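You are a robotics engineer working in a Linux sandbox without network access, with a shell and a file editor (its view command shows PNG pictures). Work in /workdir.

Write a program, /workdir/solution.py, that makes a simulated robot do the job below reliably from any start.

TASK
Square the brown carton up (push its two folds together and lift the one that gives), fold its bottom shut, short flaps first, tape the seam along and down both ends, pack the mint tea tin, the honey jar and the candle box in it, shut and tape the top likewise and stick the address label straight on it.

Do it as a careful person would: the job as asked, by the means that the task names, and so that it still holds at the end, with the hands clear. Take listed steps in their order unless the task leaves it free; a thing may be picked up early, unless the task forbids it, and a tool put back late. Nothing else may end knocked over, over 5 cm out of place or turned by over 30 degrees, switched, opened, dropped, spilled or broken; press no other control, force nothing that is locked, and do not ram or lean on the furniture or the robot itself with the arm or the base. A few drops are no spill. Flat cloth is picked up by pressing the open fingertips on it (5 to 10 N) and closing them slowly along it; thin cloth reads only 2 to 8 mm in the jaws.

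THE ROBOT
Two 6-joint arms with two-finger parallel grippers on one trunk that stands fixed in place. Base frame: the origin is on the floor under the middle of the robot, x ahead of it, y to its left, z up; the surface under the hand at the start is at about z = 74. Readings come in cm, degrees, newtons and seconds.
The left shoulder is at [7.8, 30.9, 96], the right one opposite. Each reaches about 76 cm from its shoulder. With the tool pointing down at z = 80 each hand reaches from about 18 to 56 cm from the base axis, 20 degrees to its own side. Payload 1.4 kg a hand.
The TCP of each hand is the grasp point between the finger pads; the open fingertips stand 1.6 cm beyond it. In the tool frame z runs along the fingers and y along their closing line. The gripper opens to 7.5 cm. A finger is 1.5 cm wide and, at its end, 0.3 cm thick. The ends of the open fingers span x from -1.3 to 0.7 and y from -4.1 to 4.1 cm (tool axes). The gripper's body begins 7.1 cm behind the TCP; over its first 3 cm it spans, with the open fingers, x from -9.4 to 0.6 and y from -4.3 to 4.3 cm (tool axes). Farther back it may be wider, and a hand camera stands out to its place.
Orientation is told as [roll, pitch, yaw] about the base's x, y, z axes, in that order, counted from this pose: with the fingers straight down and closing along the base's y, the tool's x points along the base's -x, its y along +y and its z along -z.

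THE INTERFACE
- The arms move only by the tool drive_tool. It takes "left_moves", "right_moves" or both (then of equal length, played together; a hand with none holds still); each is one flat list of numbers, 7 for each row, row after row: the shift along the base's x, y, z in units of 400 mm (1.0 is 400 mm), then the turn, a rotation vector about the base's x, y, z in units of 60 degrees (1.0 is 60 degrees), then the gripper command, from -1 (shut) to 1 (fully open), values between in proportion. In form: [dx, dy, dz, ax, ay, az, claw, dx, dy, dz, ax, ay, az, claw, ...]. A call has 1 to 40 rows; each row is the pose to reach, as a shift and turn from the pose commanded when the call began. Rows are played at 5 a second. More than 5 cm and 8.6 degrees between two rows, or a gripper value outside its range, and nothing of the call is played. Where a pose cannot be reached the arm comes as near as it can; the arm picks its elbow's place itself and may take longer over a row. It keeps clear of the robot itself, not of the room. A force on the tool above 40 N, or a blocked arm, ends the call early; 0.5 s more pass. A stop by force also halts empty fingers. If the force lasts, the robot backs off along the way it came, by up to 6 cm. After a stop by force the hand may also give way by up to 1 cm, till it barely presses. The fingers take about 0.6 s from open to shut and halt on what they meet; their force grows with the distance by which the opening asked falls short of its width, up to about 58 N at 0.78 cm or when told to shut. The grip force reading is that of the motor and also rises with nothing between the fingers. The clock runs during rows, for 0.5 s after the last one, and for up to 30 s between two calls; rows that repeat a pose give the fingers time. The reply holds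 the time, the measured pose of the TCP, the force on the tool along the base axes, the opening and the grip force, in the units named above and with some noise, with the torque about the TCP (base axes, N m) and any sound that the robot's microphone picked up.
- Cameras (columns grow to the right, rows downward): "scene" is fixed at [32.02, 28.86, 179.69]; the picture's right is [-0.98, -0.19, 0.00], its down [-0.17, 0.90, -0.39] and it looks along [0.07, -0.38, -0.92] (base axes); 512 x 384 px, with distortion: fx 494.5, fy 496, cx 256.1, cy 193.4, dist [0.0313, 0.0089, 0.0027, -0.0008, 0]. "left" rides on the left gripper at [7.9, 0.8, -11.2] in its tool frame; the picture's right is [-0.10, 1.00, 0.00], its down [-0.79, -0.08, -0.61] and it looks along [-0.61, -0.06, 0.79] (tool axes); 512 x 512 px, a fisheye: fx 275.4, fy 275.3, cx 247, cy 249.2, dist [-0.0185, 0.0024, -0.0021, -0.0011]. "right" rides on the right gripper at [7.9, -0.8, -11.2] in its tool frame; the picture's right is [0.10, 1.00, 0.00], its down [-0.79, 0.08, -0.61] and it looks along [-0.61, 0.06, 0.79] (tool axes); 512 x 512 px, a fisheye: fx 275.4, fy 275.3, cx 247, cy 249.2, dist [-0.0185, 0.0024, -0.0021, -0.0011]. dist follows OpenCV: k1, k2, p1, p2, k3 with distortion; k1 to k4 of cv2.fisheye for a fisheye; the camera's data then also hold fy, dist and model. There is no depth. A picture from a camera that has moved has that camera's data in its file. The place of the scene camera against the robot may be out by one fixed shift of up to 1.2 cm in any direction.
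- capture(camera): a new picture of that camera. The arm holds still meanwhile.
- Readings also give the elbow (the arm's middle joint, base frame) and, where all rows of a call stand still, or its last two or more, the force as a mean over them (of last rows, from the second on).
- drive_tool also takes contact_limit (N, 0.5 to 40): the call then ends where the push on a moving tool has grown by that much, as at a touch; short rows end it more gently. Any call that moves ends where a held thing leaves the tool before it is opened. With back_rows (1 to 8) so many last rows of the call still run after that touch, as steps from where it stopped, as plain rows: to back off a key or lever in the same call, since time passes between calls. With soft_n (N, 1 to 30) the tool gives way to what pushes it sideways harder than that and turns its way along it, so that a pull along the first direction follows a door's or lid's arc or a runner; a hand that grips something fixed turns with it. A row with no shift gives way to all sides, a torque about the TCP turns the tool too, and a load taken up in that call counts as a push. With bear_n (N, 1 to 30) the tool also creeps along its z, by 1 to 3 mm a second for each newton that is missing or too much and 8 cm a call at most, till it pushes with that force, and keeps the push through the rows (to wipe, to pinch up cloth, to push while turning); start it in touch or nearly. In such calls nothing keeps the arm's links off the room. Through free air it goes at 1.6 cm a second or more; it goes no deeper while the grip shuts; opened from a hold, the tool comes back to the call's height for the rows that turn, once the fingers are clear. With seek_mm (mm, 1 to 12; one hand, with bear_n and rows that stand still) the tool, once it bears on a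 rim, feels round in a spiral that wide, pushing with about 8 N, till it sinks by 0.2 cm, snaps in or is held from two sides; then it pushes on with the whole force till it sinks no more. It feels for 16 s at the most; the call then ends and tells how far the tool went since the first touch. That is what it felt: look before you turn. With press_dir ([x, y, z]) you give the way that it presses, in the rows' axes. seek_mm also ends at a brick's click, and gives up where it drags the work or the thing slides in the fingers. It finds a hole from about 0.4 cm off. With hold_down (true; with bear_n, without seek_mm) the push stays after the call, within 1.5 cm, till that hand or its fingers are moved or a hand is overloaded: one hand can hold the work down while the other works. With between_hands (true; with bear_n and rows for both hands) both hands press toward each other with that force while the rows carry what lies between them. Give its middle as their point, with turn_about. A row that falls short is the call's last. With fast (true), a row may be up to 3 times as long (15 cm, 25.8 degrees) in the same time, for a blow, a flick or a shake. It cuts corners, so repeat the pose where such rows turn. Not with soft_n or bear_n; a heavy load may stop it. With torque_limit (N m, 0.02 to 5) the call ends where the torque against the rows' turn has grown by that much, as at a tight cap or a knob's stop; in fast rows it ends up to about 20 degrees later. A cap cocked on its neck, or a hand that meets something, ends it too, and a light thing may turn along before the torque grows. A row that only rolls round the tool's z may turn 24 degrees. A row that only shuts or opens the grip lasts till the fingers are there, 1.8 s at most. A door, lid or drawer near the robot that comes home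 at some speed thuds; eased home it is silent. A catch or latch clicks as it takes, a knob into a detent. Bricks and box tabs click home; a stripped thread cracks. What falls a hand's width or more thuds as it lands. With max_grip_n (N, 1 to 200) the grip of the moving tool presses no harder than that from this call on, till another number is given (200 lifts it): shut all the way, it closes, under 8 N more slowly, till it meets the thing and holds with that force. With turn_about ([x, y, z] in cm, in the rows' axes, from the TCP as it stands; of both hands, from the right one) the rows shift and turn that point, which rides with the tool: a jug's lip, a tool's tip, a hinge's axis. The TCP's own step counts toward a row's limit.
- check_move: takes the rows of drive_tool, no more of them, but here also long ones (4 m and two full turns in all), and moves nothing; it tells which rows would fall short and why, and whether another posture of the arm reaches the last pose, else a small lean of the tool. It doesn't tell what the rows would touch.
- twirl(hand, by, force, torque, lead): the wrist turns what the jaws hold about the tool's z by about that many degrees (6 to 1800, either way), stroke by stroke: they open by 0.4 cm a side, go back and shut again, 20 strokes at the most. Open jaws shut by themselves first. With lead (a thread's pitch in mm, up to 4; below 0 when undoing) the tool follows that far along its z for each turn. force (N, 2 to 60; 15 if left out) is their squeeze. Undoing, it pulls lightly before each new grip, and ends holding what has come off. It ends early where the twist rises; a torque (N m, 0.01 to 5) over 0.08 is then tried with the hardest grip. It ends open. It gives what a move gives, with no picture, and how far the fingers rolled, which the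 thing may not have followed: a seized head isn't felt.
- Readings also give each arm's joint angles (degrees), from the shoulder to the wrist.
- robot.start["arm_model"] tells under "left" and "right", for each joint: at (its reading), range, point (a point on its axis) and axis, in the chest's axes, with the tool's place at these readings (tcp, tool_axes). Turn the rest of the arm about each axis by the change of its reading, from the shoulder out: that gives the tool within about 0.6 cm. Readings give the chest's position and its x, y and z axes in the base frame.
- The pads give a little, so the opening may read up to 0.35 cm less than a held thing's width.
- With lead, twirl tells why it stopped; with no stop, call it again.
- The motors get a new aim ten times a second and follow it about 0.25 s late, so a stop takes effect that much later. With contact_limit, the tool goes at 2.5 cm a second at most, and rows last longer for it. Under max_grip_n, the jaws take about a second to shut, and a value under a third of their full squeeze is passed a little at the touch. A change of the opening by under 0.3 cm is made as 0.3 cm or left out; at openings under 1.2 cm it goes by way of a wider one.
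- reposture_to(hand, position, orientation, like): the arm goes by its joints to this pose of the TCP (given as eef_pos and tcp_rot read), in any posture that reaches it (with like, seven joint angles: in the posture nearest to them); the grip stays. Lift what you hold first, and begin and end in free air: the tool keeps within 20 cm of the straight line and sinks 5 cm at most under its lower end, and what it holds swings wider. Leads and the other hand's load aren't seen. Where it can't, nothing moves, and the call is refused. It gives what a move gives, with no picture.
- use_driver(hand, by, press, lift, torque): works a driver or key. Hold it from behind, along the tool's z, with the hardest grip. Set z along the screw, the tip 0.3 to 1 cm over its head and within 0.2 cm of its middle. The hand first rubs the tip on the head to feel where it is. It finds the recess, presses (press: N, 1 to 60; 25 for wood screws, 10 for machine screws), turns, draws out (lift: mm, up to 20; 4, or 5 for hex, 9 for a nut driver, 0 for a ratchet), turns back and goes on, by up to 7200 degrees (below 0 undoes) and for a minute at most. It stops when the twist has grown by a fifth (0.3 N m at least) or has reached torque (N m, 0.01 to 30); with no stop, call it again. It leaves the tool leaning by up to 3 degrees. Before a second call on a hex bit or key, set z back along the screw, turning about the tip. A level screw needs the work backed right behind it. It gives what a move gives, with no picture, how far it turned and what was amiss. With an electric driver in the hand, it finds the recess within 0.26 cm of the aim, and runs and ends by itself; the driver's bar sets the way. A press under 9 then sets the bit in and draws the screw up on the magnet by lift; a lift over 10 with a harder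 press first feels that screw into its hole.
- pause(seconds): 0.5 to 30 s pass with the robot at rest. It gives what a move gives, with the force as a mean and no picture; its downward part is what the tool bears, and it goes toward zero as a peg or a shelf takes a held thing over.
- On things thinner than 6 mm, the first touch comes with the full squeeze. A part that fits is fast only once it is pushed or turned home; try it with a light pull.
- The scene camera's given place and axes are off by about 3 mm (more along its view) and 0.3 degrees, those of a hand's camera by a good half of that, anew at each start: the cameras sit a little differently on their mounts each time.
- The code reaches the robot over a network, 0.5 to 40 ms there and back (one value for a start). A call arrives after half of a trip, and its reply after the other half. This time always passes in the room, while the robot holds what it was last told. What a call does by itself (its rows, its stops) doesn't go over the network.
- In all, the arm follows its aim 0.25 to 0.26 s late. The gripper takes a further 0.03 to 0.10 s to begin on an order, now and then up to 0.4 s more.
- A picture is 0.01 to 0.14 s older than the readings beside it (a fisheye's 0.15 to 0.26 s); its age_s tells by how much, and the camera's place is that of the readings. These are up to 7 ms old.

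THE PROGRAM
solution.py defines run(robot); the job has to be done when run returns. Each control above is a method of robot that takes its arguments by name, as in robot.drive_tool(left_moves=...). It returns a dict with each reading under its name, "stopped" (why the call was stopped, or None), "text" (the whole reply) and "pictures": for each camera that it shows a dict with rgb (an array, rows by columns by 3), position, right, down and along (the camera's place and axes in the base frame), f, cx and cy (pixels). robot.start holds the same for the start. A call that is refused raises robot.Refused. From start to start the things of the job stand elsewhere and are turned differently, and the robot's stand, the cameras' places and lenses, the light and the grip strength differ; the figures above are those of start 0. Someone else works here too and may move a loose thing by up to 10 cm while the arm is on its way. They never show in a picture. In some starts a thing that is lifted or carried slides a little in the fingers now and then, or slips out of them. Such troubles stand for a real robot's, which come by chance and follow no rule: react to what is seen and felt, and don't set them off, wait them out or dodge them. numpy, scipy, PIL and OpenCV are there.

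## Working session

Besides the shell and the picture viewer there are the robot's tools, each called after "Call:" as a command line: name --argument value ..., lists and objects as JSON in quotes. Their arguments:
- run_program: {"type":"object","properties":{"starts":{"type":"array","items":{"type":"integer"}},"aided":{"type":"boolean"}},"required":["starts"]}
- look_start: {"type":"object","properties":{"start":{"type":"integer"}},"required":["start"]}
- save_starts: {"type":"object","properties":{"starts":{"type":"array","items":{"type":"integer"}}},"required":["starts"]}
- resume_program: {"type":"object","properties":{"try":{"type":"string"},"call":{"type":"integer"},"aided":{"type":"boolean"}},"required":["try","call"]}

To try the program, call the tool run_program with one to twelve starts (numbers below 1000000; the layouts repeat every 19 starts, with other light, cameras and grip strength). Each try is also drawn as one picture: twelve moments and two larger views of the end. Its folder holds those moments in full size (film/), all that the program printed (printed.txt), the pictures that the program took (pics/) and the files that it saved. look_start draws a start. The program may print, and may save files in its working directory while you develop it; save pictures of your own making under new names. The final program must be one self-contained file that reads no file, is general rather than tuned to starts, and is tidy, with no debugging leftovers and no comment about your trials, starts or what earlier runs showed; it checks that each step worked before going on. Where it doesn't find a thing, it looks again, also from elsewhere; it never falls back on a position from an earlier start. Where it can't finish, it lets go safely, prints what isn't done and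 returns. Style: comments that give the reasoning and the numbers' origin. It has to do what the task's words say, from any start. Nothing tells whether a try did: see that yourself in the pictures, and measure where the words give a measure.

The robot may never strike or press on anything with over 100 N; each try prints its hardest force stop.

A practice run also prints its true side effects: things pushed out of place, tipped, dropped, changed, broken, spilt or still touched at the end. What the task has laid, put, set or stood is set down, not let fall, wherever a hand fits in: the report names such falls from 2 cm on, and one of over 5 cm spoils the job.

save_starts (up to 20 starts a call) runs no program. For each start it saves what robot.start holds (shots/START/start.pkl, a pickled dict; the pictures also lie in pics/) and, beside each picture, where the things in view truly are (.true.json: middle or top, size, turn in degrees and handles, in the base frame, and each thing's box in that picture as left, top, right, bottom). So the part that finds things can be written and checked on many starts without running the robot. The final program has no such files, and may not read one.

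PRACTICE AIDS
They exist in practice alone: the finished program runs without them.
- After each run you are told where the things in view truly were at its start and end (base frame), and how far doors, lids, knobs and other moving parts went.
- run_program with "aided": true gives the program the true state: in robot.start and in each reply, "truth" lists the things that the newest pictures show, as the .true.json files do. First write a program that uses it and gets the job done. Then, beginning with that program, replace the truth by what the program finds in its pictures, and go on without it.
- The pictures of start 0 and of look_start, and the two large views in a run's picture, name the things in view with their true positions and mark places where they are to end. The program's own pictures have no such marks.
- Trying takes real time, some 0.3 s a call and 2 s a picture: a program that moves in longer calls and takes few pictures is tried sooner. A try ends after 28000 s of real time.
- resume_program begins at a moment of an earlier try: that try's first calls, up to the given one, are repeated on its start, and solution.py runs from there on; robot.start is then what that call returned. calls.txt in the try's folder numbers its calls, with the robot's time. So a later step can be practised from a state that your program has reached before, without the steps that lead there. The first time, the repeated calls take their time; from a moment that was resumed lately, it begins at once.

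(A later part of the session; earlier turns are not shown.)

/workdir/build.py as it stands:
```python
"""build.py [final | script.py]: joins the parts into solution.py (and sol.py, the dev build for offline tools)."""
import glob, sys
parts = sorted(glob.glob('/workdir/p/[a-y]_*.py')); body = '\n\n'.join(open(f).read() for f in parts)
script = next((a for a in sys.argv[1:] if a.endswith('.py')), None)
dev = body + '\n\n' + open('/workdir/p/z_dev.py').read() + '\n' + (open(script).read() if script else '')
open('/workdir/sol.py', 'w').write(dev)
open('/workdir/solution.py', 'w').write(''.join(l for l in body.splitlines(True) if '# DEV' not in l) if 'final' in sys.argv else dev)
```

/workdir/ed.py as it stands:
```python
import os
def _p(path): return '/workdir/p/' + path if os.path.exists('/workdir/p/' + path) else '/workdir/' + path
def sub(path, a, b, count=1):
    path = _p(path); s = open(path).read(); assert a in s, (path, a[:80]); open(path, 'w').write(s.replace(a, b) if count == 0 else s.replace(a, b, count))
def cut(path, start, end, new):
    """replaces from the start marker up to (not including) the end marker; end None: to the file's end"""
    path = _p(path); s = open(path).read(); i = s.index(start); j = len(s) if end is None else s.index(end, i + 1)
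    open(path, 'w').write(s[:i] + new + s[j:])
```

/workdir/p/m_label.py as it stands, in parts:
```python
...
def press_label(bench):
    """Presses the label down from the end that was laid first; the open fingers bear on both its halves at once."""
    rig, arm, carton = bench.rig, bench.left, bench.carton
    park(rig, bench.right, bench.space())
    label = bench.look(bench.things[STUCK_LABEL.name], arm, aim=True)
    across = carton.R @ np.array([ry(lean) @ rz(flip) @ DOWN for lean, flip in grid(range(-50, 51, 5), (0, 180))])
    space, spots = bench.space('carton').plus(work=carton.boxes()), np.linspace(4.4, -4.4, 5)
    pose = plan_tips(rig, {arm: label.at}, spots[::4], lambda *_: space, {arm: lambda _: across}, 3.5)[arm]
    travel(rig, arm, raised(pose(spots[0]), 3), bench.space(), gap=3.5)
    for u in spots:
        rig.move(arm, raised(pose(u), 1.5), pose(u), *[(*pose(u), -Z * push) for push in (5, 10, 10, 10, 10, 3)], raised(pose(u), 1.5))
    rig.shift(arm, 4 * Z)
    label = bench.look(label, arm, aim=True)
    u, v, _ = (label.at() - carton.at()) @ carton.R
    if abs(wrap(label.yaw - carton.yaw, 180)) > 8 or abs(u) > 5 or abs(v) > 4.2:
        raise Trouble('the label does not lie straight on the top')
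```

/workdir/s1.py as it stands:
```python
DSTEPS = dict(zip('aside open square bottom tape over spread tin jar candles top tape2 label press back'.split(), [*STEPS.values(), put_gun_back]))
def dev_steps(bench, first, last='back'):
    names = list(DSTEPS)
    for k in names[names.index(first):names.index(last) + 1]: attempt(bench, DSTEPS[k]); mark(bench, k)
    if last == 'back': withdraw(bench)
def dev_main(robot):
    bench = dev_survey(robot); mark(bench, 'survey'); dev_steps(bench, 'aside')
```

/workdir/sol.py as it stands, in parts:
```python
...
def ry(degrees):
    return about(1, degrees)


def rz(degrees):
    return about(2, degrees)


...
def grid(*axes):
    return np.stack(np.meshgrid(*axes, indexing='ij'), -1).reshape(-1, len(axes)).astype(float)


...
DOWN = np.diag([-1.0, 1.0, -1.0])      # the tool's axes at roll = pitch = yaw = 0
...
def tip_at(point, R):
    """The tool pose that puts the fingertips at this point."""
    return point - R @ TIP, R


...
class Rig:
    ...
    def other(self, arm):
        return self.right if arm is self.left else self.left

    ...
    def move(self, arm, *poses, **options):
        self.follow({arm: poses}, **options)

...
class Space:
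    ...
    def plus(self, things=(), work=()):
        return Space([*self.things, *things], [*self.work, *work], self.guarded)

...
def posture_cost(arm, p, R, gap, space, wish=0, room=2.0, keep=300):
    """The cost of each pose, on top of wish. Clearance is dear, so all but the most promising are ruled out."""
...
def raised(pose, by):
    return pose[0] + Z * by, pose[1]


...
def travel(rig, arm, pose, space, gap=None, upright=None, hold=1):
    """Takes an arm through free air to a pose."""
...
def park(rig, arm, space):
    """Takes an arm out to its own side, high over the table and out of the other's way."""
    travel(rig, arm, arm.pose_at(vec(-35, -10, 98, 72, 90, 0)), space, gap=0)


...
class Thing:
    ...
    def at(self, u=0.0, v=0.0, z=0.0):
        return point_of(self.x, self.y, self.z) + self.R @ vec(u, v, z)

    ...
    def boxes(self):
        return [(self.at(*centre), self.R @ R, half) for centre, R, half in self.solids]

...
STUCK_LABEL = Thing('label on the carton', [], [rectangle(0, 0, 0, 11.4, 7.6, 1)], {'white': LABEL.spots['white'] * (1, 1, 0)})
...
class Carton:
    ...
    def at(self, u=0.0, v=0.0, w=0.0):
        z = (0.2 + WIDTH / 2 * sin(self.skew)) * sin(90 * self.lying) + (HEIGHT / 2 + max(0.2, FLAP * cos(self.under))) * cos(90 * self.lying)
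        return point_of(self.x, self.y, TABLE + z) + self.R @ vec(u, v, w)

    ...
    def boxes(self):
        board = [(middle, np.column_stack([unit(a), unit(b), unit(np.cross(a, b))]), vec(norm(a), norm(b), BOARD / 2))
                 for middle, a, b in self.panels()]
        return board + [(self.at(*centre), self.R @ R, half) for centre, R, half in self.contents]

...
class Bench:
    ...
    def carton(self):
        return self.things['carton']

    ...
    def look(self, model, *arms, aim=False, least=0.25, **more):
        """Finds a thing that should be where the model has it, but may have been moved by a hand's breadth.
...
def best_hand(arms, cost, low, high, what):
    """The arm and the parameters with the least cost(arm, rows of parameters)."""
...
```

```bash
cd /workdir && cat p/k_tape.py p/h_gun.py
```

```text
# ---------------------------------------------------------------- taping

TOP, END, ROLLER_RADIUS = HEIGHT / 2 + BOARD, LENGTH / 2 + BOARD / 2, 1.2


@dataclass
class Face:
    """A face of the shut carton as the roller runs over it, in the carton's frame."""
    way: np.ndarray
    inward: np.ndarray
    height: float          # from the carton's middle
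    edge: float            # where it ends, along the way
    leans: tuple           # places along the way, and the gun's lean there: 90 is upright, 0 with the handle level to the left

    def spot(self, along, off=0.0):
        """The roller's middle and the gun's lean."""
        return self.way * along - self.inward * (self.height + ROLLER_RADIUS + off), np.interp(along, *self.leans)


# The roll touches a face once the handle trails by 41 degrees; the wrist does not have the range for much less than that.
RIGHT_END = Face(Z, -X, END, TOP, ((0.5, 5), (124, 118)))
SEAM = Face(-X, -Z, TOP, END, ((-11, -7, -2, 4, 9.5), (118, 100, 95, 70, 38)))
LEFT_END = Face(-Z, X, END, math.inf, ((0,), (36,)))
HANDOVER, TAPE_END, CUT_LEAN = -2, 1.5, 55
READY, SIGHTING = (vec(15.5, 0, 10.5), 102), (vec(15.5, 0, 7.5), 110)
FIRST_HALF = [RIGHT_END.spot(-2.8, 2.6), RIGHT_END.spot(TOP), SEAM.spot(HANDOVER + 1)]
SECOND_HALF = [SEAM.spot(HANDOVER), SEAM.spot(4), SEAM.spot(END), LEFT_END.spot(-TOP, 1), LEFT_END.spot(TAPE_END), (LEFT_END.spot(TAPE_END, 1)[0], CUT_LEAN)]
WAY_BACK = [(vec(-16, 0, 10), 60), (vec(-4, 0, 10.5), 76), (vec(9, 0, 10), 95)]


def gun_pose(carton, point, lean):
    R, (g, G) = carton.R @ ry(lean) @ rx(90), WORK_GRIPS[carton.under]
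    return carton.at(*point) + R @ (g - ROLLER), R @ G


def work_place(bench, carton, room):
    """A place where the carton can be folded and taped: the stroke takes nearly all the range of the right wrist."""
    arm, space = bench.right, Space(BODY + boxes_of(bench.others('carton', GUN.name)))
    held, arm.held = arm.held, in_hand(GUN_BALLS, *WORK_GRIPS[carton.under])
    wish, give = (38, -21, -56), (1.5, 3, 3)

    def awkward(places):
        cartons = replace(carton, x=places[:, 0], y=places[:, 1], yaw=places[:, 2])
        # The left arm holds the carton from the far side, and must not have to reach across the right hand's way.
        beyond = dot(ARM_BASES[1][0] - cartons.at(), cartons.R[..., 1])
        total = norm((places - wish) / give) ** 2 + np.maximum(1 - beyond, 0) ** 2 / 2
        for spot in [READY, *FIRST_HALF[:2], *SECOND_HALF[2:]]:
            total = posture_cost(arm, *gun_pose(cartons, *spot), HANDLE_WIDTH, space, total, room=2.5, keep=150)
        return total - norm((places - wish) / give) ** 2

    place = bench.best_place(carton, wish, give, np.vstack([balls(rectangle(0, 0, 0, LENGTH, WIDTH, 4)[:, 0], 3), room]), awkward)
    arm.held = held
    return place


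class Stroke:
    """The tape gun on its way over the carton.

    At the roller the arm yields a centimetre to each newton, and the tape drags with 2 to 6 N. So the gun goes in short
    steps, each of which makes up for the lag and the drift of the last, and it feels where the edges are.
    """

    def __init__(self, bench):
        self.rig, self.arm, self.carton = bench.rig, bench.right, bench.carton
        self.face, self.lean, self.aside, self.drag = RIGHT_END, READY[1], 0.0, 1.2
        self.veer = 0.0      # how far the roller is to be beside the seam at the left end
        self.bench = bench  # DEV

    @property
    def roller(self):
        (p, R), (_, g, G) = self.arm.pose, self.arm.cargo
        return (p + R @ ((ROLLER - g) @ G) - self.carton.at()) @ self.carton.R

    def go(self, point, lean, press=0.0, pull=0.0, **options):
        track = self.veer * np.clip(-point[0] / END, 0, 1)
        p, R = gun_pose(self.carton, point + (track + self.aside) * Y, lean)
        force = self.carton.R @ (self.face.inward * press + self.face.way * pull)
        self.rig.move(self.arm, (p, R, np.r_[force, np.cross(self.carton.at(*point) - p, force)]), **options)
        self.lean, self.aside = lean, np.clip(self.aside + 0.6 * (track - self.roller[1]), -2.5, 2.5)
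        show_roller(self, point, press, pull)  # DEV

    def land(self):
        """Drawn backward, the gun cuts the tape, so it has to be moving up when it first touches."""
        self.go(*RIGHT_END.spot(-2.8, 2.6), hold=2)
        self.go(*RIGHT_END.spot(-2, 0.5))
        self.go(*RIGHT_END.spot(-1), 3)

    def roll(self, until):
        """Rolls to this place on the face, or till the roller sinks over its edge. Returns how deep the face was felt to lie."""
        face = self.face
        aim, level = self.roller @ face.way, self.roller @ face.inward
        while self.roller @ face.way < until - 0.7:
            ending = self.roller @ face.way > face.edge - 2.8
            aim += 0.7 if ending else 1.5
            self.go(*face.spot(aim), 4 if ending else 5.5, self.drag)
            lag, depth = aim - self.roller @ face.way, self.roller @ face.inward
            if ending and depth > level + 0.9:
                break
            if lag > 4 or depth > 2 - face.height:
                raise Trouble('the tape gun does not roll along the carton')
            self.drag, level = np.clip(self.drag + 0.7 * lag, -2, 8), level if ending else depth
        return level + ROLLER_RADIUS

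    def roll_onto(self, face):
        """Rolls over the edge onto the next face. The roller leaps off there, and is brought back so that no part stays bare."""
        along = self.roll(self.face.edge + 4) + 1.7
        self.face, self.drag = face, max(self.drag, 1)
        pull = self.drag if self.roller @ face.way < along else 0
        for _ in range(4):
            self.go(*face.spot(along, 0.3), 0, pull)
            lag = along - self.roller @ face.way
            if abs(lag) < 0.6:
                break
            pull = np.clip(pull + 0.9 * lag, -2, 8)
        for press in (3, 5.5):
            self.go(*face.spot(along), press, max(pull, 0))

    def cut(self):
        """Leant far back over the tape, the gun cuts it about 2 cm behind the roller."""
        for lean in (44, CUT_LEAN):
            self.go(self.face.spot(self.roller @ self.face.way)[0], lean, 4)

    def leave(self):
        u, _, w = self.face.spot(self.roller @ self.face.way, 3)[0]
        self.go(vec(u, 0, w + 1), self.lean)
        self.go(vec(u, 0, 10), np.clip(self.lean, 60, 115))
        self.go(*WAY_BACK[-1], step=2)


def steadying_pose(bench, spots, gap, above, low, high, wish):
    """A pose in which the left hand can press on the shut carton while the gun passes these spots.

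    low, high and wish: its u and v, the way that it leans, how far, and its turn about the fingers.
    """
    left, right, carton = bench.left, bench.right, replace(bench.carton, near=90, far=90)
    space = bench.space('carton').plus(work=carton.boxes())
    for spot in spots:
        space = space.beside(right, right.solve(*gun_pose(carton, *spot))[0], HANDLE_WIDTH)

    def pose(x):
        return tip_at(carton.at(0, 0, TOP) + x[..., :2] @ carton.R.T[:2], carton.R @ rz(x[..., 2]) @ ry(-x[..., 3]) @ rz(x[..., 4]) @ DOWN)

    def cost(arm, x):
        total = 4 * norm((x - wish) / np.subtract(high, low)) ** 2 + strain(arm.solve(*raised(pose(x), above))[1])
        return posture_cost(arm, *pose(x), gap, space, total, keep=700)

    return pose(best_hand([left], cost, low, high, 'hold the carton for the tape gun')[1])


def sight_gun(view, carton, felt):
    """The carton where the right arm has to take it to be, so that the roller runs on the seam.

    The view looks along the seam at the roller. felt: the roller's place by the arm's readings, which may be 2 cm out.
    """
    def tints(u, v, w):
        return view.read(view.tint, view.camera.project(carton.at() + point_of(u, v, w) @ carton.R.T))

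    def tape(tints_beside):
        """How much deeper in colour than both its sides a band of the tape's width, 4.8 cm, is."""
        return np.min([(tints_beside(2 * side) - tints_beside(2.8 * side)) @ (0, 1, 1) for side in (-1, 1)], 0)

    lines, u = grid(np.arange(-2, 2, 0.05), np.arange(-0.14, 0.14, 0.005)), np.arange(-10, 4, 0.5)
    v = lines[:, :1] + lines[:, 1:] * (u + 6)
    crack = (np.minimum(tints(u, v - 0.3, TOP), tints(u, v + 0.3, TOP)) - tints(u, v, TOP))[..., 0]
    offset, slope = peak(lines, np.clip(np.maximum(crack, tape(lambda off: tints(u, v + off, TOP))), 0, 0.4).mean(1))
    spots = grid(np.arange(-4.5, 4.5, 0.1), np.arange(4, 9, 0.25))
    found = tape(lambda off: tints(felt[0], spots[:, :1] + off, spots[:, 1:] + np.linspace(-1, 1, 7))).mean(1)
    print('  SIGHT seam %.1f %.1f roller' % (offset, np.degrees(slope)), peak(spots, found), '%.2f' % found.max())  # DEV
    if found.max() < 0.25:
        raise Trouble("the tape gun's roller is not to be seen")
    beside = peak(spots, found)[0] - offset - slope * (felt[0] + 6)
    x, y, _ = carton.at(0, felt[1] - beside - slope * felt[0])
    return replace(carton, x=x, y=y, yaw=carton.yaw + math.degrees(slope))


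def tape_seam(bench, place):
    """Tapes up the right end, along the seam and down the left end, while the left hand holds flaps and carton."""
    rig, left, right = bench.rig, bench.left, bench.right

    def press(pose, gap, above):
        travel(rig, left, raised(pose, above), bench.space(), gap)
        rig.settle(left)
        # The fingers touch before they press, or the soft wrist would swing them aside.
        rig.move(left, *[(*pose, -force * Z) for force in range(0, 17, 2)], step=0.7, hold=2)
        if left.lag[2] > 1.5:
            raise Trouble('the long flaps do not go down')

    def lift():
        left.trim = np.zeros(6)
        rig.shift(left, 3 * Z)

    if bench.failures:
        with suppress(Trouble):
            return check_tape(bench)
    slide(bench, place, 1.4 - bench.failures / 8)
    park(rig, left, bench.space())
    move_gun(bench, bench.gun_place)
    take_gun(bench, lambda _: WORK_GRIPS[bench.carton.under])
    travel(rig, right, gun_pose(bench.carton, *READY), bench.space())
    bench.view(left, bench.carton.at(4, 0, 6), bench.space(), Z - 1.3 * bench.carton.R[:, 0], 34)
    bench.look(bench.carton, left)
    # First the open hand presses on both long flaps, leant so that its camera looks along the seam between the fingers.
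    on_flaps = steadying_pose(bench, FIRST_HALF[1:], 7, 6.5, (-7, -0.1, -10, 32, -1), (-5, 0.1, 10, 46, 1), (-6, 0, 0, 36, 0))
    beside_seam = steadying_pose(bench, SECOND_HALF + WAY_BACK[:2], 0, 4, (-8, 5.2, -120, 10, -180), (4, 6, 30, 75, 180), (-5, 5.5, -45, 30, 0))
    press(on_flaps, 7, 6.5)
    travel(rig, right, gun_pose(bench.note(replace(bench.carton, near=90, far=90)), *SIGHTING), bench.space(), hold=3)
    stroke = Stroke(bench)
    stroke.carton = sight_gun(View(rig.capture('left'), rig), bench.carton, stroke.roller)
    Dev.pics[-1].sight = bench.carton, Stroke(bench).roller, true_roller(bench), right.pose; show_roller(stroke, SIGHTING[0], 0, 0)  # DEV
    try:
        stroke.land()
        stroke.roll_onto(SEAM)
        stroke.roll(HANDOVER)
        # The tape now holds the flaps. It would drag the carton along while the left hand makes way, so the gun stops pulling.
        stroke.go(*SEAM.spot(stroke.roller @ SEAM.way), 5.5)
        lift()
        press(beside_seam, 0, 4)
        # Tape only sticks within 1.4 cm of the seam, and this far from the sighting the arm may be out to either side.
        stroke.veer = (0, 0.8, -0.6, 1.4, 0.4)[bench.failures]
        stroke.roll_onto(LEFT_END)
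        stroke.roll(TAPE_END)
        stroke.cut()
    finally:
        # The carton is held until the gun is far off, so that tape that has not been cut tears instead of lifting it.
        stroke.leave()
        set_down(bench, right, bench.gun_place)
        lift()
    park(rig, left, bench.space())
    check_tape(bench)


def check_tape(bench):
    """Looks at the carton from above and from both ends. The tape is deeper in colour than the card beside it, or glares."""
    carton, space = replace(bench.carton, near=90, far=90), bench.space()
    park(bench.rig, bench.right, space)
    # The right camera cannot get round to face its end, and looks from the near side.
    looks = (bench.left, 3, (0, 0, 1), 30), (bench.left, -8, (-1.2, 0, 1), 30), (bench.right, 9, (1.3, -0.8, 0.8), 26)
    views = [View(bench.view(arm, carton.at(u, 0, 3), space, carton.R @ way, far), bench.rig) for arm, u, way, far in looks]
    carton = locate(views, carton, 6, 20, bench.others('carton'))[0]
    parts = {'right end': grid([END], [3.5, 3, 2.5, 2]), 'seam': grid(np.arange(-10, 11), [TOP]), 'left end': grid([-END], [3.5, 3, 2.5, 2])}
    parts.update({'R': grid([END], np.arange(4, -4, -0.5)), 'L': grid([-END], np.arange(4, -4, -0.5))}); parts = dict(sorted(parts.items()))  # DEV
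    for name, spots in parts.items():
        points = np.array([[carton.at(u, v, w) for v in (-4.5, -0.8, 0.8, 4.5)] for u, w in spots])
        seen = np.array([view.sees(points.reshape(-1, 3), carton.boxes()).reshape(-1, 4).min(1) for view in views])
        tints = np.array([view.read(view.tint, view.camera.project(points)) for view in views])
        shows = (((tints[:, :, [1, 2]] - tints[:, :, [0, 3]]) @ [(0, 0.7), (1, 0), (1, 0)]).min(2).max(2) * seen).max(0)
        print('  TAPE', name, ' '.join('%d' % v for v in 100 * shows), seen.mean(1))  # DEV
        if len(name) == 1: continue  # DEV
        if (shows < 0.1).sum() > 1:
            raise Trouble(f"the carton's {name} is not taped")
    bench.note(replace(carton, taped=True))
# ---------------------------------------------------------------- carrying things

def in_hand(filling, g, G):
    """A thing's balls in the frame of a tool that has this pose in the thing's."""
    return np.c_[(filling[:, :3] - g) @ G, filling[:, 3]]


def pick_up(bench, arm, name, grip, gaps, squeeze, filling, load):
    """Lifts a thing. grip(thing): the tool's pose in its frame. gaps: of the open jaws and with the thing between them.

    filling: balls that fill it. load: its weight and its centre of mass. Both are in its frame.
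    """
    rig, plan = bench.rig, []

    def hover(thing):
        plan[:] = g, G = grip(thing)
        return {arm: (thing.at(*g) + 7.5 * Z, thing.R @ G)}

    thing = bench.approach(name, hover, gap=gaps[0])
    g, G = plan
    rig.move(arm, (thing.at(*g) + 3 * Z, thing.R @ G), step=1.5)
    rig.settle(arm)
    rig.shift(arm, -3 * Z, step=0.8, hold=1)
    rig.jaws(arm, 0, max_grip_n=squeeze)
    if abs(arm.gap - gaps[1]) > 0.4:
        raise Trouble(f'the fingers missed the {name}')
    arm.cargo = bench.things.pop(name), g, G
    arm.held, arm.load = in_hand(filling, g, G), (load[0], (load[1] - g) @ G)
    rig.shift(arm, 6 * Z, step=1.5)


def set_down(bench, arm, place=None):
    """Sets what the hand carries on the table: at this place, or where it came from."""
    rig, (thing, g, G) = bench.rig, arm.cargo
    place = place or thing
    travel(rig, arm, (place.at(*g) + 4 * Z, place.R @ G), bench.space())
    rig.settle(arm)
    rig.shift(arm, -4 * Z, step=0.8, hold=1)
    arm.let_go()
    bench.note(place)
    rig.jaws(arm, max(6, arm.gap + 1.5))
    rig.shift(arm, 8 * Z, step=2, hold=2)
    return bench.look(place, arm)


def withdraw(bench):
    """Ends whatever the hands were at: they put back what they carry, let go of the carton and go to their sides."""
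    rig = bench.rig
    for arm in rig.arms:
        arm.trim = np.zeros(6)
        if arm.cargo:
            rig.jaws(arm, 0)
        if arm.cargo and arm.gap < 1:
            # It has slipped out, and will be looked for under the hand.
            (thing, g, G), (p, R) = arm.cargo, arm.pose
            x, y, _ = p - R @ G.T @ g
            bench.note(replace(thing, x=x, y=y, yaw=thing.yaw + rotvec(R @ G.T @ thing.R.T)[2]))
            arm.let_go()
        elif not arm.cargo and arm.grip == 0 and arm.gap > 0.15:
            rig.jaws(arm, max(3.5, arm.gap + 1.5))
    for arm in rig.arms * 2:
        with suppress(Stopped):       # if one arm is in the other's way, that one gets free at its second turn
            back_off(rig, arm, bench.space(), 4)
    for arm in sorted(rig.arms, key=lambda arm: bool(arm.cargo)):
        if arm.cargo:
            set_down(bench, arm)
        park(rig, arm, bench.space().plus(boxes_of(bench.doubts)))


# ---------------------------------------------------------------- the tape gun

# In the gun's frame: where its handle is gripped, its roller, and its centre of mass (from the torque that it causes).
HANDLE, ROLLER, GUN_MASS, GUN_WEIGHT = vec(-5.5, -1.7, 2.5), vec(14, -4.9, 2.9), vec(3, 0.3, 2.6), 4.2
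HANDLE_WIDTH = 2.17
GUN_BALLS = np.vstack([balls(ring(3.65, 1.05, 2.9, 2.8, 8)[:, 0], 2.7), balls(grid([-14, -11, -8], [-1.65], [2.9]), 1.6),
                       balls(grid([10], [-2], [1.6, 4.2]), 1.5), balls(grid([14], [-4.9], [1.4, 4.4]), 1.2)])
# Only with the hand's camera toward the roller does the wrist have the range for a whole seam. As the gun lies at first,
# the wrist cannot turn that far, so it is first laid aside at another angle with the plain grip.
# The work grips go by the angle of the flaps underneath: once they are shut, the carton is lower and the hand has to lean more.
# It then grips nearer to the handle's end, which its body would meet.
PLAIN_GRIP = HANDLE, ry(-18) @ DOWN
WORK_GRIPS = {0: (HANDLE, ry(-20) @ rz(180) @ DOWN), 90: (HANDLE + (-2, 0, 0.6), ry(-32) @ rz(180) @ DOWN)}


def take_gun(bench, grip):
    pick_up(bench, bench.right, GUN.name, grip, (6, HANDLE_WIDTH), 200, GUN_BALLS, (GUN_WEIGHT, GUN_MASS))


def move_gun(bench, place):
    """Lays the gun at this place, with a grip as near to the plain one as the arm can take both here and there."""
    arm = bench.right

    def there(gun, slack):
        return max(norm(gun.at() - place.at()), abs(wrap(gun.yaw - place.yaw)) / 3) < slack

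    def grip(gun):
        aside, lean, flip = np.vstack([grid(range(-40, 41, 5), (-18, -30, -42), [0]), grid(range(-40, 41, 5), (-18, -4, 10), [180])]).T
        g, G = HANDLE + 0.03 * abs(aside)[:, None] * Z, rx(aside) @ ry(lean) @ rz(flip) @ DOWN
        margins = [arm.solve(now.placed(g) + up * Z, now.R @ G)[1] for now in (gun, place) for up in (0, 8)]
        best = np.argmin(strain(np.min(margins, 0)) + abs(aside) + abs(lean + 18) / 6 + flip / 90)
        return g[best], G[best]

    if not there(bench.things[GUN.name], 2):
        take_gun(bench, grip)
        if not there(set_down(bench, arm, place), 3.5):
            raise Trouble('the tape gun has not come to its place')


def lay_gun_aside(bench, flat):
    """Lays the gun out of the way of the flat carton's next place, and so that it can be taken up for work."""
    arm, gun = bench.right, bench.homes[GUN.name]
    room = np.vstack([GUN_BALLS + (0, 0, 0, 2), GUN_BALLS * (1, 1, 0, 0)])

    def awkward(places):
        guns = replace(gun, x=places[:, 0], y=places[:, 1], yaw=places[:, 2])
        margins = [arm.solve(guns.at(*g) + up * Z, guns.R @ G)[1] for g, G in (PLAIN_GRIP, *WORK_GRIPS.values()) for up in (0, 8)]
        near = box_distance(guns.placed(GUN_BALLS[:, :3]), flat.boxes()[:4]) - GUN_BALLS[:, 3]
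        return 3 * strain(np.min(margins, 0)) + 2 * np.maximum(8 - near.min(1), 0) ** 2

    bench.gun_place = bench.best_place(gun, (gun.x, min(gun.y, -58), gun.yaw + 15), (5, 5, 20), room, awkward)
    move_gun(bench, bench.gun_place)
```

```bash
cd /workdir && cat > /tmp/e.py <<'EOF'
from ed import *
cut('m_label.py', '''    rig, arm, carton = bench.rig, bench.left, bench.carton
''', '''    for u in spots:
        rig.move''', '''    rig, carton, label, spots = bench.rig, bench.carton, bench.things[STUCK_LABEL.name], np.linspace(4.4, -4.4, 5)

    def pose(x, u):
        """x: the hand's lean along the label, and a half turn about the fingers."""
        return tip_at(label.at(u), carton.R @ ry(x[..., 0]) @ rz(180 * (x[..., 1] > 0)) @ DOWN)

    def cost(arm, x):
        space, total = bench.space('carton').plus(work=carton.boxes()), (x[:, 0] / 25) ** 2
        for u, up in grid(spots[::4], (0, 4)):
            total = posture_cost(arm, *raised(pose(x, u), up), 3.5, space, total, keep=60)
        return total

    arm, x = best_hand(rig.arms, cost, (-50, -1), (50, 1), 'press the label down')
    park(rig, rig.other(arm), bench.space())
    label = bench.look(label, arm, aim=True)
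    travel(rig, arm, raised(pose(x, spots[0]), 3), bench.space(), gap=3.5)
''')
sub('m_label.py', '''    for u in spots:
        rig.move(arm, raised(pose(u), 1.5), pose(u), *[(*pose(u), -Z * push) for push in (5, 10, 10, 10, 10, 3)], raised(pose(u), 1.5))
''', '''    for touch in (pose(x, u) for u in spots):
        rig.move(arm, raised(touch, 1.5), *[(*touch, -Z * push) for push in (0, 5, 10, 10, 10, 10, 3)], raised(touch, 1.5))
''')
EOF
python3 /tmp/e.py 2>&1 || PYTHONPATH=. python3 /tmp/e.py; python3 build.py s1.py; tail -32 p/m_label.py; (python3 t2.py 7 9 1 3 > /tmp/a.txt 2>&1 & python3 t2.py 6 13 14 16 > /tmp/b.txt 2>&1; wait); cat /tmp/a.txt /tmp/b.txt
```

```text
    rig.jaws(arm, 1.2)
    for back, up in ((1.5, 0.3), (2.5, 0.5), (3, 4)):
        rig.shift(arm, rz(yaw) @ vec(-back, 0, up))
    x, y, z = carton.at(0, -2.8, TOP)
    bench.note(replace(STUCK_LABEL, x=x, y=y, z=z, yaw=yaw))


def press_label(bench):
    """Presses the label down from the end that was laid first; the open fingers bear on both its halves at once."""
    rig, carton, label, spots = bench.rig, bench.carton, bench.things[STUCK_LABEL.name], np.linspace(4.4, -4.4, 5)

    def pose(x, u):
        """x: the hand's lean along the label, and a half turn about the fingers."""
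        return tip_at(label.at(u), carton.R @ ry(x[..., 0]) @ rz(180 * (x[..., 1] > 0)) @ DOWN)

    def cost(arm, x):
        space, total = bench.space('carton').plus(work=carton.boxes()), (x[:, 0] / 25) ** 2
        for u, up in grid(spots[::4], (0, 4)):
            total = posture_cost(arm, *raised(pose(x, u), up), 3.5, space, total, keep=60)
        return total

    arm, x = best_hand(rig.arms, cost, (-50, -1), (50, 1), 'press the label down')
    park(rig, rig.other(arm), bench.space())
    label = bench.look(label, arm, aim=True)
    travel(rig, arm, raised(pose(x, spots[0]), 3), bench.space(), gap=3.5)
    for touch in (pose(x, u) for u in spots):
        rig.move(arm, raised(touch, 1.5), *[(*touch, -Z * push) for push in (0, 5, 10, 10, 10, 10, 3)], raised(touch, 1.5))
    rig.shift(arm, 4 * Z)
    label = bench.look(label, arm, aim=True)
    u, v, _ = (label.at() - carton.at()) @ carton.R
    if abs(wrap(label.yaw - carton.yaw, 180)) > 8 or abs(u) > 5 or abs(v) > 4.2:
        raise Trouble('the label does not lie straight on the top')
7 59s  @36,-32,-86(4) @42,-65,24(11) asid| @36,-32,-85(5) 17/7 open| @38,-22,-57(18) 29 8 6 11 3 squa| @38,-22,-58(18) 5 3/2 bott| @37,-22,-57(18) 0 1 tape| @38,-22,-58(18) 0 @34,-15,-50(7) 4 over| 1/1 spre| @34,-15,-51(7) @36,-22,-56(0) 1 2 2 1 1 tin| @34,-15,-50(7) @36,-22,-56(0) 8 7 5 5 3 jar| @34,-15,-50(7) @36,-22,-56(0) 16 17 391 361 18 cand| 2/6 top| @37,-24,-60(9) 0 1 10/2 tape| 28 1070 labe| 0 pres| back|
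9 58s  @37,-26,-92(0) @34,-62,12(0) asid| @37,-26,-92(0) 17/12 open| @36,-24,-59(14) 16 10 3 11 3 squa| @36,-24,-59(14) 7 3/2 bott| @36,-24,-59(14) 0 0 tape| @36,-24,-59(14) 0 @36,-13,-55(0) 5 over| 1/1 spre| @36,-13,-55(0) @37,-22,-56(0) 28 23 2 1 1 tin| @36,-13,-55(0) @37,-22,-55(0) 6 5 3 3 3 jar| @36,-13,-55(0) @36,-22,-56(0) 16 14 171 170 14 cand| 3/12 top| @37,-25,-60(6) 0 1 7/3 tape| 13 1050 labe| 0 pres| back|
1 62s  @38,-28,-90(1) @41,-64,23(5) asid| @38,-28,-90(1) 36/8 open| @36,-23,-59(5) 15 9 4 10 2 squa| @36,-24,-59(5) 7 2/2 bott| @36,-23,-59(5) 0 0 tape| @36,-23,-59(5) 0 @36,-14,-55(0) 4 over| 1/1 spre| @36,-14,-55(0) @37,-22,-56(0) 1 2 2 3 1 tin| @36,-14,-55(0) @37,-22,-56(0) 6 7 3 3 3 jar| @36,-14,-55(0) @37,-22,-56(0) 41 41 88 5 8896 4 cand| 2/5 top| @37,-24,-61(18) 0 1 1/0 tape| 12 2028 labe| 0 pres| back|
3 58s  @40,-25,-95(1) @34,-58,10(4) asid| @40,-25,-95(1) 11/4 open| @38,-21,-55(0) 9 8 7 9 4 squa| @38,-21,-56(0) 4 3/2 bott| @38,-21,-55(0) 0 0 tape| @37,-20,-55(0) 0 @36,-16,-57(12) 3 over| 0/1 spre| @36,-16,-58(12) @37,-22,-55(0) 26 21 1 1 1 tin| @35,-16,-56(6) @37,-22,-55(0) 13 11 3 3 3 jar| @35,-16,-55(6) @37,-21,-56(0) 20 17 22 24 22 cand| 3/7 top| @38,-21,-57(3) 0 1 2/1 tape| 2 2037 labe| 0 pres| back|
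6 58s  @42,-32,-89(3) @36,-66,25(6) asid| @42,-32,-89(3) 12/9 open| @37,-21,-56(0) 12 8 2 9 1 squa| @38,-21,-56(0) 5 3/2 bott| @38,-21,-56(0) 0 0 tape| @38,-20,-55(0) 0 @36,-13,-54(0) 2 over| 0/1 spre| @36,-13,-54(0) @37,-21,-55(0) 1 1 3 10 1 tin| @36,-13,-54(0) @37,-22,-55(0) 8 7 10 5 7 jar| @36,-13,-54(0) @37,-22,-56(0) 30 42 10 10 17 cand| 2/5 top| @38,-20,-56(7) 0 1 3/2 tape| 1 2043 labe| 0 pres| back|
13 58s  @38,-23,-88(0) @32,-57,7(4) asid| @39,-24,-89(0) 15/6 open| @38,-21,-56(0) 14 8 9 9 6 squa| @38,-21,-56(0) 5 3/2 bott| @38,-21,-56(0) 0 0 tape| @38,-21,-56(0) 0 @37,-13,-56(0) 3 over| 0/1 spre| @37,-13,-55(0) @37,-22,-56(0) 1 1 4 11 1 tin| @37,-13,-56(0) @36,-22,-56(0) 4 4 5 7 5 jar| @37,-13,-56(0) @37,-22,-55(0) 16 13 6 5 7 cand| 4/11 top| @38,-21,-57(1) 0 1 4/1 tape| 1 2033 labe| 0 pres| back|
14 59s  @38,-28,-86(0) @30,-66,23(4) asid| @38,-28,-86(0) 14/6 open| @36,-21,-55(11) 14 8 4 8 3 squa| @36,-21,-54(11) 4 2/2 bott| @36,-21,-55(11) 0 0 tape| @36,-22,-55(11) 0 @37,-14,-57(1) 3 over| 0/1 spre| @37,-14,-57(1) @37,-21,-56(0) 37 30 2 1 2 tin| @37,-13,-57(1) @36,-21,-56(0) 8 7 3 2 3 jar| @37,-14,-57(1) @37,-22,-55(0) 18 17 9 10 8 cand| 3/4 top| @36,-22,-59(3) 0 1 4/2 tape| 4 2034 labe| 0 pres| back|
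16 59s  @39,-21,-91(0) @31,-62,13(2) asid| @39,-21,-90(0) 12/3 open| @37,-21,-54(9) 12 8 9 10 6 squa| @37,-21,-54(9) 4 2/2 bott| @37,-21,-53(9) 0 0 tape| @37,-20,-54(9) 0 @37,-13,-55(0) 3 over| 1/1 spre| @37,-13,-55(0) @37,-22,-56(0) 1 1 2 5 1 tin| @37,-13,-55(0) @37,-22,-56(0) 5 4 4 4 4 jar| @37,-13,-56(0) @36,-22,-56(0) 17 16 5 4 7 cand| 3/9 top| @38,-20,-57(6) 0 1 4/1 tape| 14 2239 labe| 0 pres| back|
```

Call:
run_program --starts '[38,39,45,47]' --aided true

```text
start 38: the program ran to its end; ended at 1550 s after 1575 calls; force stops 0; side effects: none; picture: runs/113_start38/film.png
truly, at the start (base frame, cm): mint tea tin middle [34.6, 16.5, 78.0], turned -92.0 degrees; brown carton inside top [36.7, -18.4, 81.8], turned -93.0 degrees; honey jar middle [34.4, 9.1, 77.8], turned -92.0 degrees; candle box middle [34.1, 1.7, 77.1], turned -2.0 degrees; address label middle [53.9, 17.1, 81.5], turned -107.0 degrees; brown carton left bottom flap middle [32.8, -14.7, 74.8], turned to 0.0 degrees (shut 90.0, open 0.0); brown carton front bottom flap middle [32.3, -18.1, 74.2], turned to 0.0 degrees (shut 90.0, open 0.0); brown carton left wall middle [41.1, -15.1, 74.8], turned to 2.0 degrees (shut 90.0, open 0.0); brown carton back bottom flap middle [31.4, -33.1, 75.1], turned to 0.0 degrees (shut 90.0, open 0.0); brown carton back wall middle [40.0, -33.6, 75.1], turned to 178.0 degrees (shut 90.0, open 0.0); brown carton left top flap middle [49.3, -15.6, 74.8], turned to 0.0 degrees (shut 90.0, open 0.0); brown carton right bottom flap middle [31.6, -36.6, 74.4], turned to -0.0 degrees (shut 90.0, open 0.0); gift tray middle [34.4, 9.1, 74.7], turned -92.0 degrees; brown carton front top flap middle [49.5, -19.1, 74.2], turned to 0.0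 degrees (shut 90.0, open 0.0); brown carton right wall middle [39.8, -37.1, 74.4], turned to 2.0 degrees (shut 90.0, open 0.0); brown carton back top flap middle [48.6, -34.1, 75.1], turned to 0.0 degrees (shut 90.0, open 0.0)
truly, at the end (base frame, cm): brown carton middle [43.9, -16.4, 79.0], turned -57.0 degrees; address label middle [33.9, -21.5, 84.1], turned -147.0 degrees; brown carton back top flap middle [34.3, -22.9, 83.8], turned to 90.2 degrees (shut 90.0, open 0.0); brown carton right top flap middle [41.4, -26.9, 83.4], turned to 90.8 degrees (shut 90.0, open 0.0); brown carton back wall middle [31.1, -24.9, 79.0], turned to 91.2 degrees (shut 90.0, open 0.0); brown carton right wall middle [43.5, -30.1, 79.0], turned to 88.8 degrees (shut 90.0, open 0.0); red tape gun middle [44.5, -52.1, 76.9], turned -6.0 degrees; brown carton front top flap middle [40.7, -18.4, 83.9], turned to 89.1 degrees (shut 90.0, open 0.0); brown carton left top flap middle [33.6, -14.4, 83.4], turned to 89.8 degrees (shut 90.0, open 0.0); brown carton left wall middle [31.4, -11.2, 79.0], turned to 88.8 degrees (shut 90.0, open 0.0)
truly, parts that move: brown carton left bottom flap turns from 90 (shut) to 0 (open) degrees: 0 at the start, 0 to 152.8 on the way, 89.7 at the end; brown carton front bottom flap turns from 90 (shut) to 0 (open) degrees: 0 at the start, -58.9 to 90.8 on the way, 90 at the end; brown carton left wall turns from 90 (shut) to 0 (open) degrees: 2 at the start, 2 to 135 on the way, 88.8 at the end; brown carton back bottom flap turns from 90 (shut) to 0 (open) degrees: 0 at the start, -27.5 to 90 on the way, 90 at the end; brown carton back wall turns from 90 (shut) to 0 (open) degrees: 178 at the start, 45 to 178 on the way, 91.2 at the end;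 brown carton left top flap turns from 90 (shut) to 0 (open) degrees: 0 at the start, -59.2 to 107.2 on the way, 89.8 at the end; brown carton right bottom flap turns from 90 (shut) to 0 (open) degrees: -0 at the start, -0.5 to 160 on the way, 93.6 at the end; brown carton front top flap turns from 90 (shut) to 0 (open) degrees: 0 at the start, -62.2 to 89.1 on the way, 89.1 at the end
wall 1782 cpu 104

start 39: the program ran to its end; ended at 583 s after 482 calls; force stops 0; side effects: none; picture: runs/113_start39/film.png
truly, at the start (base frame, cm): brown carton middle [33.0, -18.2, 74.2], turned -116.0 degrees; mint tea tin middle [26.2, 20.3, 78.0], turned -75.0 degrees; brown carton inside top [29.2, -16.3, 81.8], turned -116.0 degrees; honey jar middle [28.1, 13.2, 77.8], turned -75.0 degrees; candle box middle [30.0, 6.0, 77.1], turned 15.0 degrees; address label middle [45.9, 7.9, 81.5], turned -99.0 degrees; brown carton left wall middle [34.6, -15.0, 74.8], turned to 2.0 degrees (shut 90.0, open 0.0); brown carton left top flap middle [42.0, -18.7, 74.8], turned to 0.0 degrees (shut 90.0, open 0.0); brown carton front top flap middle [40.7, -22.0, 74.2], turned to 0.0 degrees (shut 90.0, open 0.0); brown carton left bottom flap middle [27.2, -11.3, 74.8], turned to 0.0 degrees (shut 90.0, open 0.0); brown carton front bottom flap middle [25.3, -14.3, 74.2], turned to 0.0 degrees (shut 90.0, open 0.0); brown carton back wall middle [26.3, -31.6, 75.1], turned to 178.0 degrees (shut 90.0, open 0.0); brown carton back top flap middle [34.1, -35.4, 75.1], turned to 0.0 degrees (shut 90.0, open 0.0); brown carton back bottom flap middle [18.6, -27.7, 75.1], turned to 0.0 degrees (shut 90.0, open 0.0); brown carton right bottom flap middle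 [17.4, -31.0, 74.4], turned to -0.0 degrees (shut 90.0, open 0.0); leaflet middle [67.0, -26.2, 87.3], turned -100.0 degrees
truly, at the end (base frame, cm): brown carton middle [36.5, -16.9, 86.4], turned -59.0 degrees; mint tea tin middle [26.2, 20.3, 78.0], turned -75.0 degrees; brown carton inside top [43.0, -12.9, 90.6], turned -59.0 degrees; honey jar middle [28.1, 13.2, 77.8], turned -75.0 degrees; candle box middle [30.0, 6.0, 77.1], turned 15.0 degrees; address label middle [45.9, 7.9, 81.5], turned -99.0 degrees; brown carton front bottom flap middle [35.4, -17.5, 94.8], turned to -18.7 degrees (shut 90.0, open 0.0); brown carton right bottom flap middle [49.3, -23.3, 94.6], turned to -0.9 degrees (shut 90.0, open 0.0); red tape gun middle [37.0, -62.3, 76.9], turned 13.0 degrees; brown carton right wall middle [49.3, -23.2, 86.4], turned to 83.2 degrees (shut 90.0, open 0.0); brown carton front top flap middle [36.5, -16.8, 77.8], turned to 1.4 degrees (shut 90.0, open 0.0); brown carton right top flap middle [49.2, -23.2, 78.2], turned to 0.9 degrees (shut 90.0, open 0.0); brown carton left bottom flap middle [37.6, -4.0, 94.6], turned to -1.0 degrees (shut 90.0, open 0.0); brown carton back bottom flap middle [51.1, -10.0, 94.9], turned to -13.0 degrees (shut 90.0, open 0.0); gift tray middle [28.1, 13.2, 74.7], turned -75.0 degrees; brown carton back wall middle [50.4, -10.4, 86.4], turned to 96.8 degrees (shut 90.0, open 0.0)
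truly, parts that move: brown carton left wall turns from 90 (shut) to 0 (open) degrees: 2 at the start, 2 to 135 on the way, 83.2 at the end; brown carton left top flap turns from 90 (shut) to 0 (open) degrees: 0 at the start, -1.4 to 1.4 on the way, -1.2 at the end; brown carton front top flap turns from 90 (shut) to 0 (open) degrees: 0 at the start, -0.4 to 3.1 on the way, 1.4 at the end; brown carton left bottom flap turns from 90 (shut) to 0 (open) degrees: 0 at the start, -2.5 to 0 on the way, -1 at the end; brown carton front bottom flap turns from 90 (shut) to 0 (open) degrees: 0 at the start, -58 to 0.1 on the way, -18.7 at the end; brown carton back wall turns from 90 (shut) to 0 (open) degrees: 178 at the start, 45 to 178 on the way, 96.8 at the end; brown carton back top flap turns from 90 (shut) to 0 (open) degrees: 0 at the start, -0.6 to 1.2 on the way, 0.7 at the end; brown carton back bottom flap turns from 90 (shut) to 0 (open) degrees: 0 at the start, -31.8 to 2.9 on the way, -13 at the end
EXC
wall 567 cpu 53

start 45: the program ran to its end; ended at 1365 s after 1309 calls; force stops 0; side effects: none; picture: runs/113_start45/film.png
truly, at the start (base frame, cm): brown carton middle [29.7, -19.0, 74.2], turned -93.0 degrees; mint tea tin middle [31.7, 10.4, 78.0], turned 114.0 degrees; brown carton inside top [25.5, -18.7, 81.8], turned -93.0 degrees; honey jar middle [28.8, 17.1, 77.8], turned 114.0 degrees; candle box middle [25.8, 23.9, 77.1], turned -156.0 degrees; address label middle [44.7, 3.8, 81.5], turned -92.0 degrees; brown carton left wall middle [29.9, -15.5, 74.8], turned to 2.0 degrees (shut 90.0, open 0.0); brown carton left top flap middle [38.2, -15.9, 74.8], turned to 0.0 degrees (shut 90.0, open 0.0); brown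 carton front top flap middle [38.4, -19.5, 74.2], turned to 0.0 degrees (shut 90.0, open 0.0); brown carton back wall middle [28.9, -33.9, 75.1], turned to 178.0 degrees (shut 90.0, open 0.0); brown carton left bottom flap middle [21.7, -15.0, 74.8], turned to 0.0 degrees (shut 90.0, open 0.0); brown carton back top flap middle [37.5, -34.4, 75.1], turned to 0.0 degrees (shut 90.0, open 0.0); brown carton front bottom flap middle [21.1, -18.5, 74.2], turned to 0.0 degrees (shut 90.0, open 0.0); brown carton back bottom flap middle [20.3, -33.4, 75.1], turned to 0.0 degrees (shut 90.0, open 0.0); gift tray middle [28.8, 17.1, 74.7], turned 114.0 degrees; label feeder middle [47.2, 3.7, 77.7], turned -92.0 degrees
truly, at the end (base frame, cm): brown carton middle [40.6, -7.2, 79.0], turned -37.0 degrees; candle box middle [37.5, -12.7, 77.0], turned 43.0 degrees; address label middle [44.7, 3.8, 81.5], turned -92.0 degrees; brown carton back top flap middle [33.5, -17.3, 86.1], turned to 53.2 degrees (shut 90.0, open 0.0); brown carton back wall middle [31.7, -19.7, 79.0], turned to 91.9 degrees (shut 90.0, open 0.0); brown carton right top flap middle [41.9, -18.1, 83.2], turned to 92.6 degrees (shut 90.0, open 0.0); red tape gun middle [39.7, -66.0, 76.9], turned 21.0 degrees; brown carton right wall middle [45.0, -20.3, 79.0], turned to 88.1 degrees (shut 90.0, open 0.0); brown carton front top flap middle [38.8, -9.6, 86.2], turned to 51.0 degrees (shut 90.0, open 0.0); gift tray middle [28.8, 17.1, 74.7], turned 114.0 degrees; brown carton left top flap middle [30.4, -8.9, 83.5], turned to 88.5 degrees (shut 90.0, open 0.0); brown carton back bottom flap middle [34.0, -16.7, 74.2], turned to 90.0 degrees (shut 90.0, open 0.0); brown carton right bottom flap middle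 [41.9, -18.1, 74.5], turned to 89.7 degrees (shut 90.0, open 0.0); leaflet middle [62.6, -26.2, 87.3], turned -82.0 degrees
truly, parts that move: brown carton left wall turns from 90 (shut) to 0 (open) degrees: 2 at the start, 2 to 135 on the way, 88.1 at the end; brown carton left top flap turns from 90 (shut) to 0 (open) degrees: 0 at the start, -60.7 to 105.6 on the way, 88.5 at the end; brown carton front top flap turns from 90 (shut) to 0 (open) degrees: 0 at the start, -60.5 to 88.4 on the way, 51 at the end; brown carton back wall turns from 90 (shut) to 0 (open) degrees: 178 at the start, 45 to 178 on the way, 91.9 at the end; brown carton left bottom flap turns from 90 (shut) to 0 (open) degrees: 0 at the start, 0 to 154 on the way, 89.7 at the end; brown carton back top flap turns from 90 (shut) to 0 (open) degrees: 0 at the start, -55.9 to 90.4 on the way, 53.2 at the end; brown carton front bottom flap turns from 90 (shut) to 0 (open) degrees: 0 at the start, -55.4 to 90.5 on the way, 90 at the end; brown carton back bottom flap turns from 90 (shut) to 0 (open) degrees: 0 at the start, -50.8 to 90.5 on the way, 90 at the end
EXC
wall 1519 cpu 99

start 47: the program ran to its end; ended at 1589 s after 1585 calls; force stops 0; side effects: none; picture: runs/113_start47/film.png
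truly, at the start (base frame, cm): brown carton middle [34.6, -24.7, 74.2], turned -117.0 degrees; mint tea tin middle [27.6, 5.9, 78.0], turned 96.0 degrees; brown carton inside top [30.9, -22.8, 81.8], turned -117.0 degrees; honey jar middle [26.8, 13.2, 77.8], turned 96.0 degrees; candle box middle [26.0, 20.6, 77.1], turned -174.0 degrees; address label middle [44.8, 10.1, 81.5], turned -92.0 degrees; brown carton left wall middle [36.2, -21.6, 74.8], turned to 2.0 degrees (shut 90.0, open 0.0); brown carton left bottom flap middle [28.9, -17.8, 74.8], turned to 0.0 degrees (shut 90.0, open 0.0); brown carton front bottom flap middle [26.9, -20.7, 74.2], turned to 0.0 degrees (shut 90.0, open 0.0); brown carton left top flap middle [43.5, -25.3, 74.8], turned to 0.0 degrees (shut 90.0, open 0.0); brown carton front top flap middle [42.3, -28.6, 74.2], turned to 0.0 degrees (shut 90.0, open 0.0); brown carton back wall middle [27.8, -38.0, 75.1], turned to 178.0 degrees (shut 90.0, open 0.0); brown carton back bottom flap middle [20.1, -34.1, 75.1], turned to 0.0 degrees (shut 90.0, open 0.0); brown carton back top flap middle [35.4, -42.0, 75.1], turned to 0.0 degrees (shut 90.0, open 0.0); leaflet middle [62.2, -22.2, 87.3], turned -92.0 degrees; gift tray middle [26.8, 13.2, 74.7], turned 96.0 degrees
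truly, at the end (base frame, cm): brown carton middle [43.8, -20.8, 79.0], turned -61.0 degrees; address label middle [35.0, -25.0, 84.3], turned -151.0 degrees; brown carton back top flap middle [34.0, -26.8, 83.8], turned to 90.1 degrees (shut 90.0, open 0.0); brown carton right top flap middle [40.8, -31.3, 82.8], turned to 98.8 degrees (shut 90.0, open 0.0); brown carton back wall middle [30.6, -28.7, 79.0], turned to 91.7 degrees (shut 90.0, open 0.0); brown carton right wall middle [42.7, -34.5, 79.0], turned to 88.3 degrees (shut 90.0, open 0.0); brown carton front top flap middle [40.5, -22.7, 83.9], turned to 88.6 degrees (shut 90.0, open 0.0); brown carton left top flap middle [33.7, -18.3, 83.4], turned to 89.8 degrees (shut 90.0, open 0.0); red tape gun middle [34.4, -64.7, 76.9], turned 1.0 degrees; brown carton back bottom flap middle [34.0, -26.8, 74.2], turned to 90.0 degrees (shut 90.0, open 0.0); brown carton left wall middle [31.7, -15.0, 79.0], turned to 88.3 degrees (shut 90.0, open 0.0); gift tray middle [26.8, 13.2, 74.7], turned 96.0 degrees
truly, parts that move: brown carton left wall turns from 90 (shut) to 0 (open) degrees: 2 at the start, 2 to 135 on the way, 88.3 at the end; brown carton left bottom flap turns from 90 (shut) to 0 (open) degrees: 0 at the start, 0 to 159.3 on the way, 89.7 at the end; brown carton front bottom flap turns from 90 (shut) to 0 (open) degrees: 0 at the start, -55.7 to 90.6 on the way, 90 at the end; brown carton left top flap turns from 90 (shut) to 0 (open) degrees: 0 at the start, -63.8 to 106.1 on the way, 89.8 at the end; brown carton front top flap turns from 90 (shut) to 0 (open) degrees: 0 at the start, -70.4 to 90.1 on the way, 88.6 at the end; brown carton back wall turns from 90 (shut) to 0 (open) degrees: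 178 at the start, 45 to 178 on the way, 91.7 at the end; brown carton back bottom flap turns from 90 (shut) to 0 (open) degrees: 0 at the start, -50.8 to 90.5 on the way, 90 at the end; brown carton back top flap turns from 90 (shut) to 0 (open) degrees: 0 at the start, -55.6 to 90.7 on the way, 90.1 at the end
wall 1864 cpu 99
```

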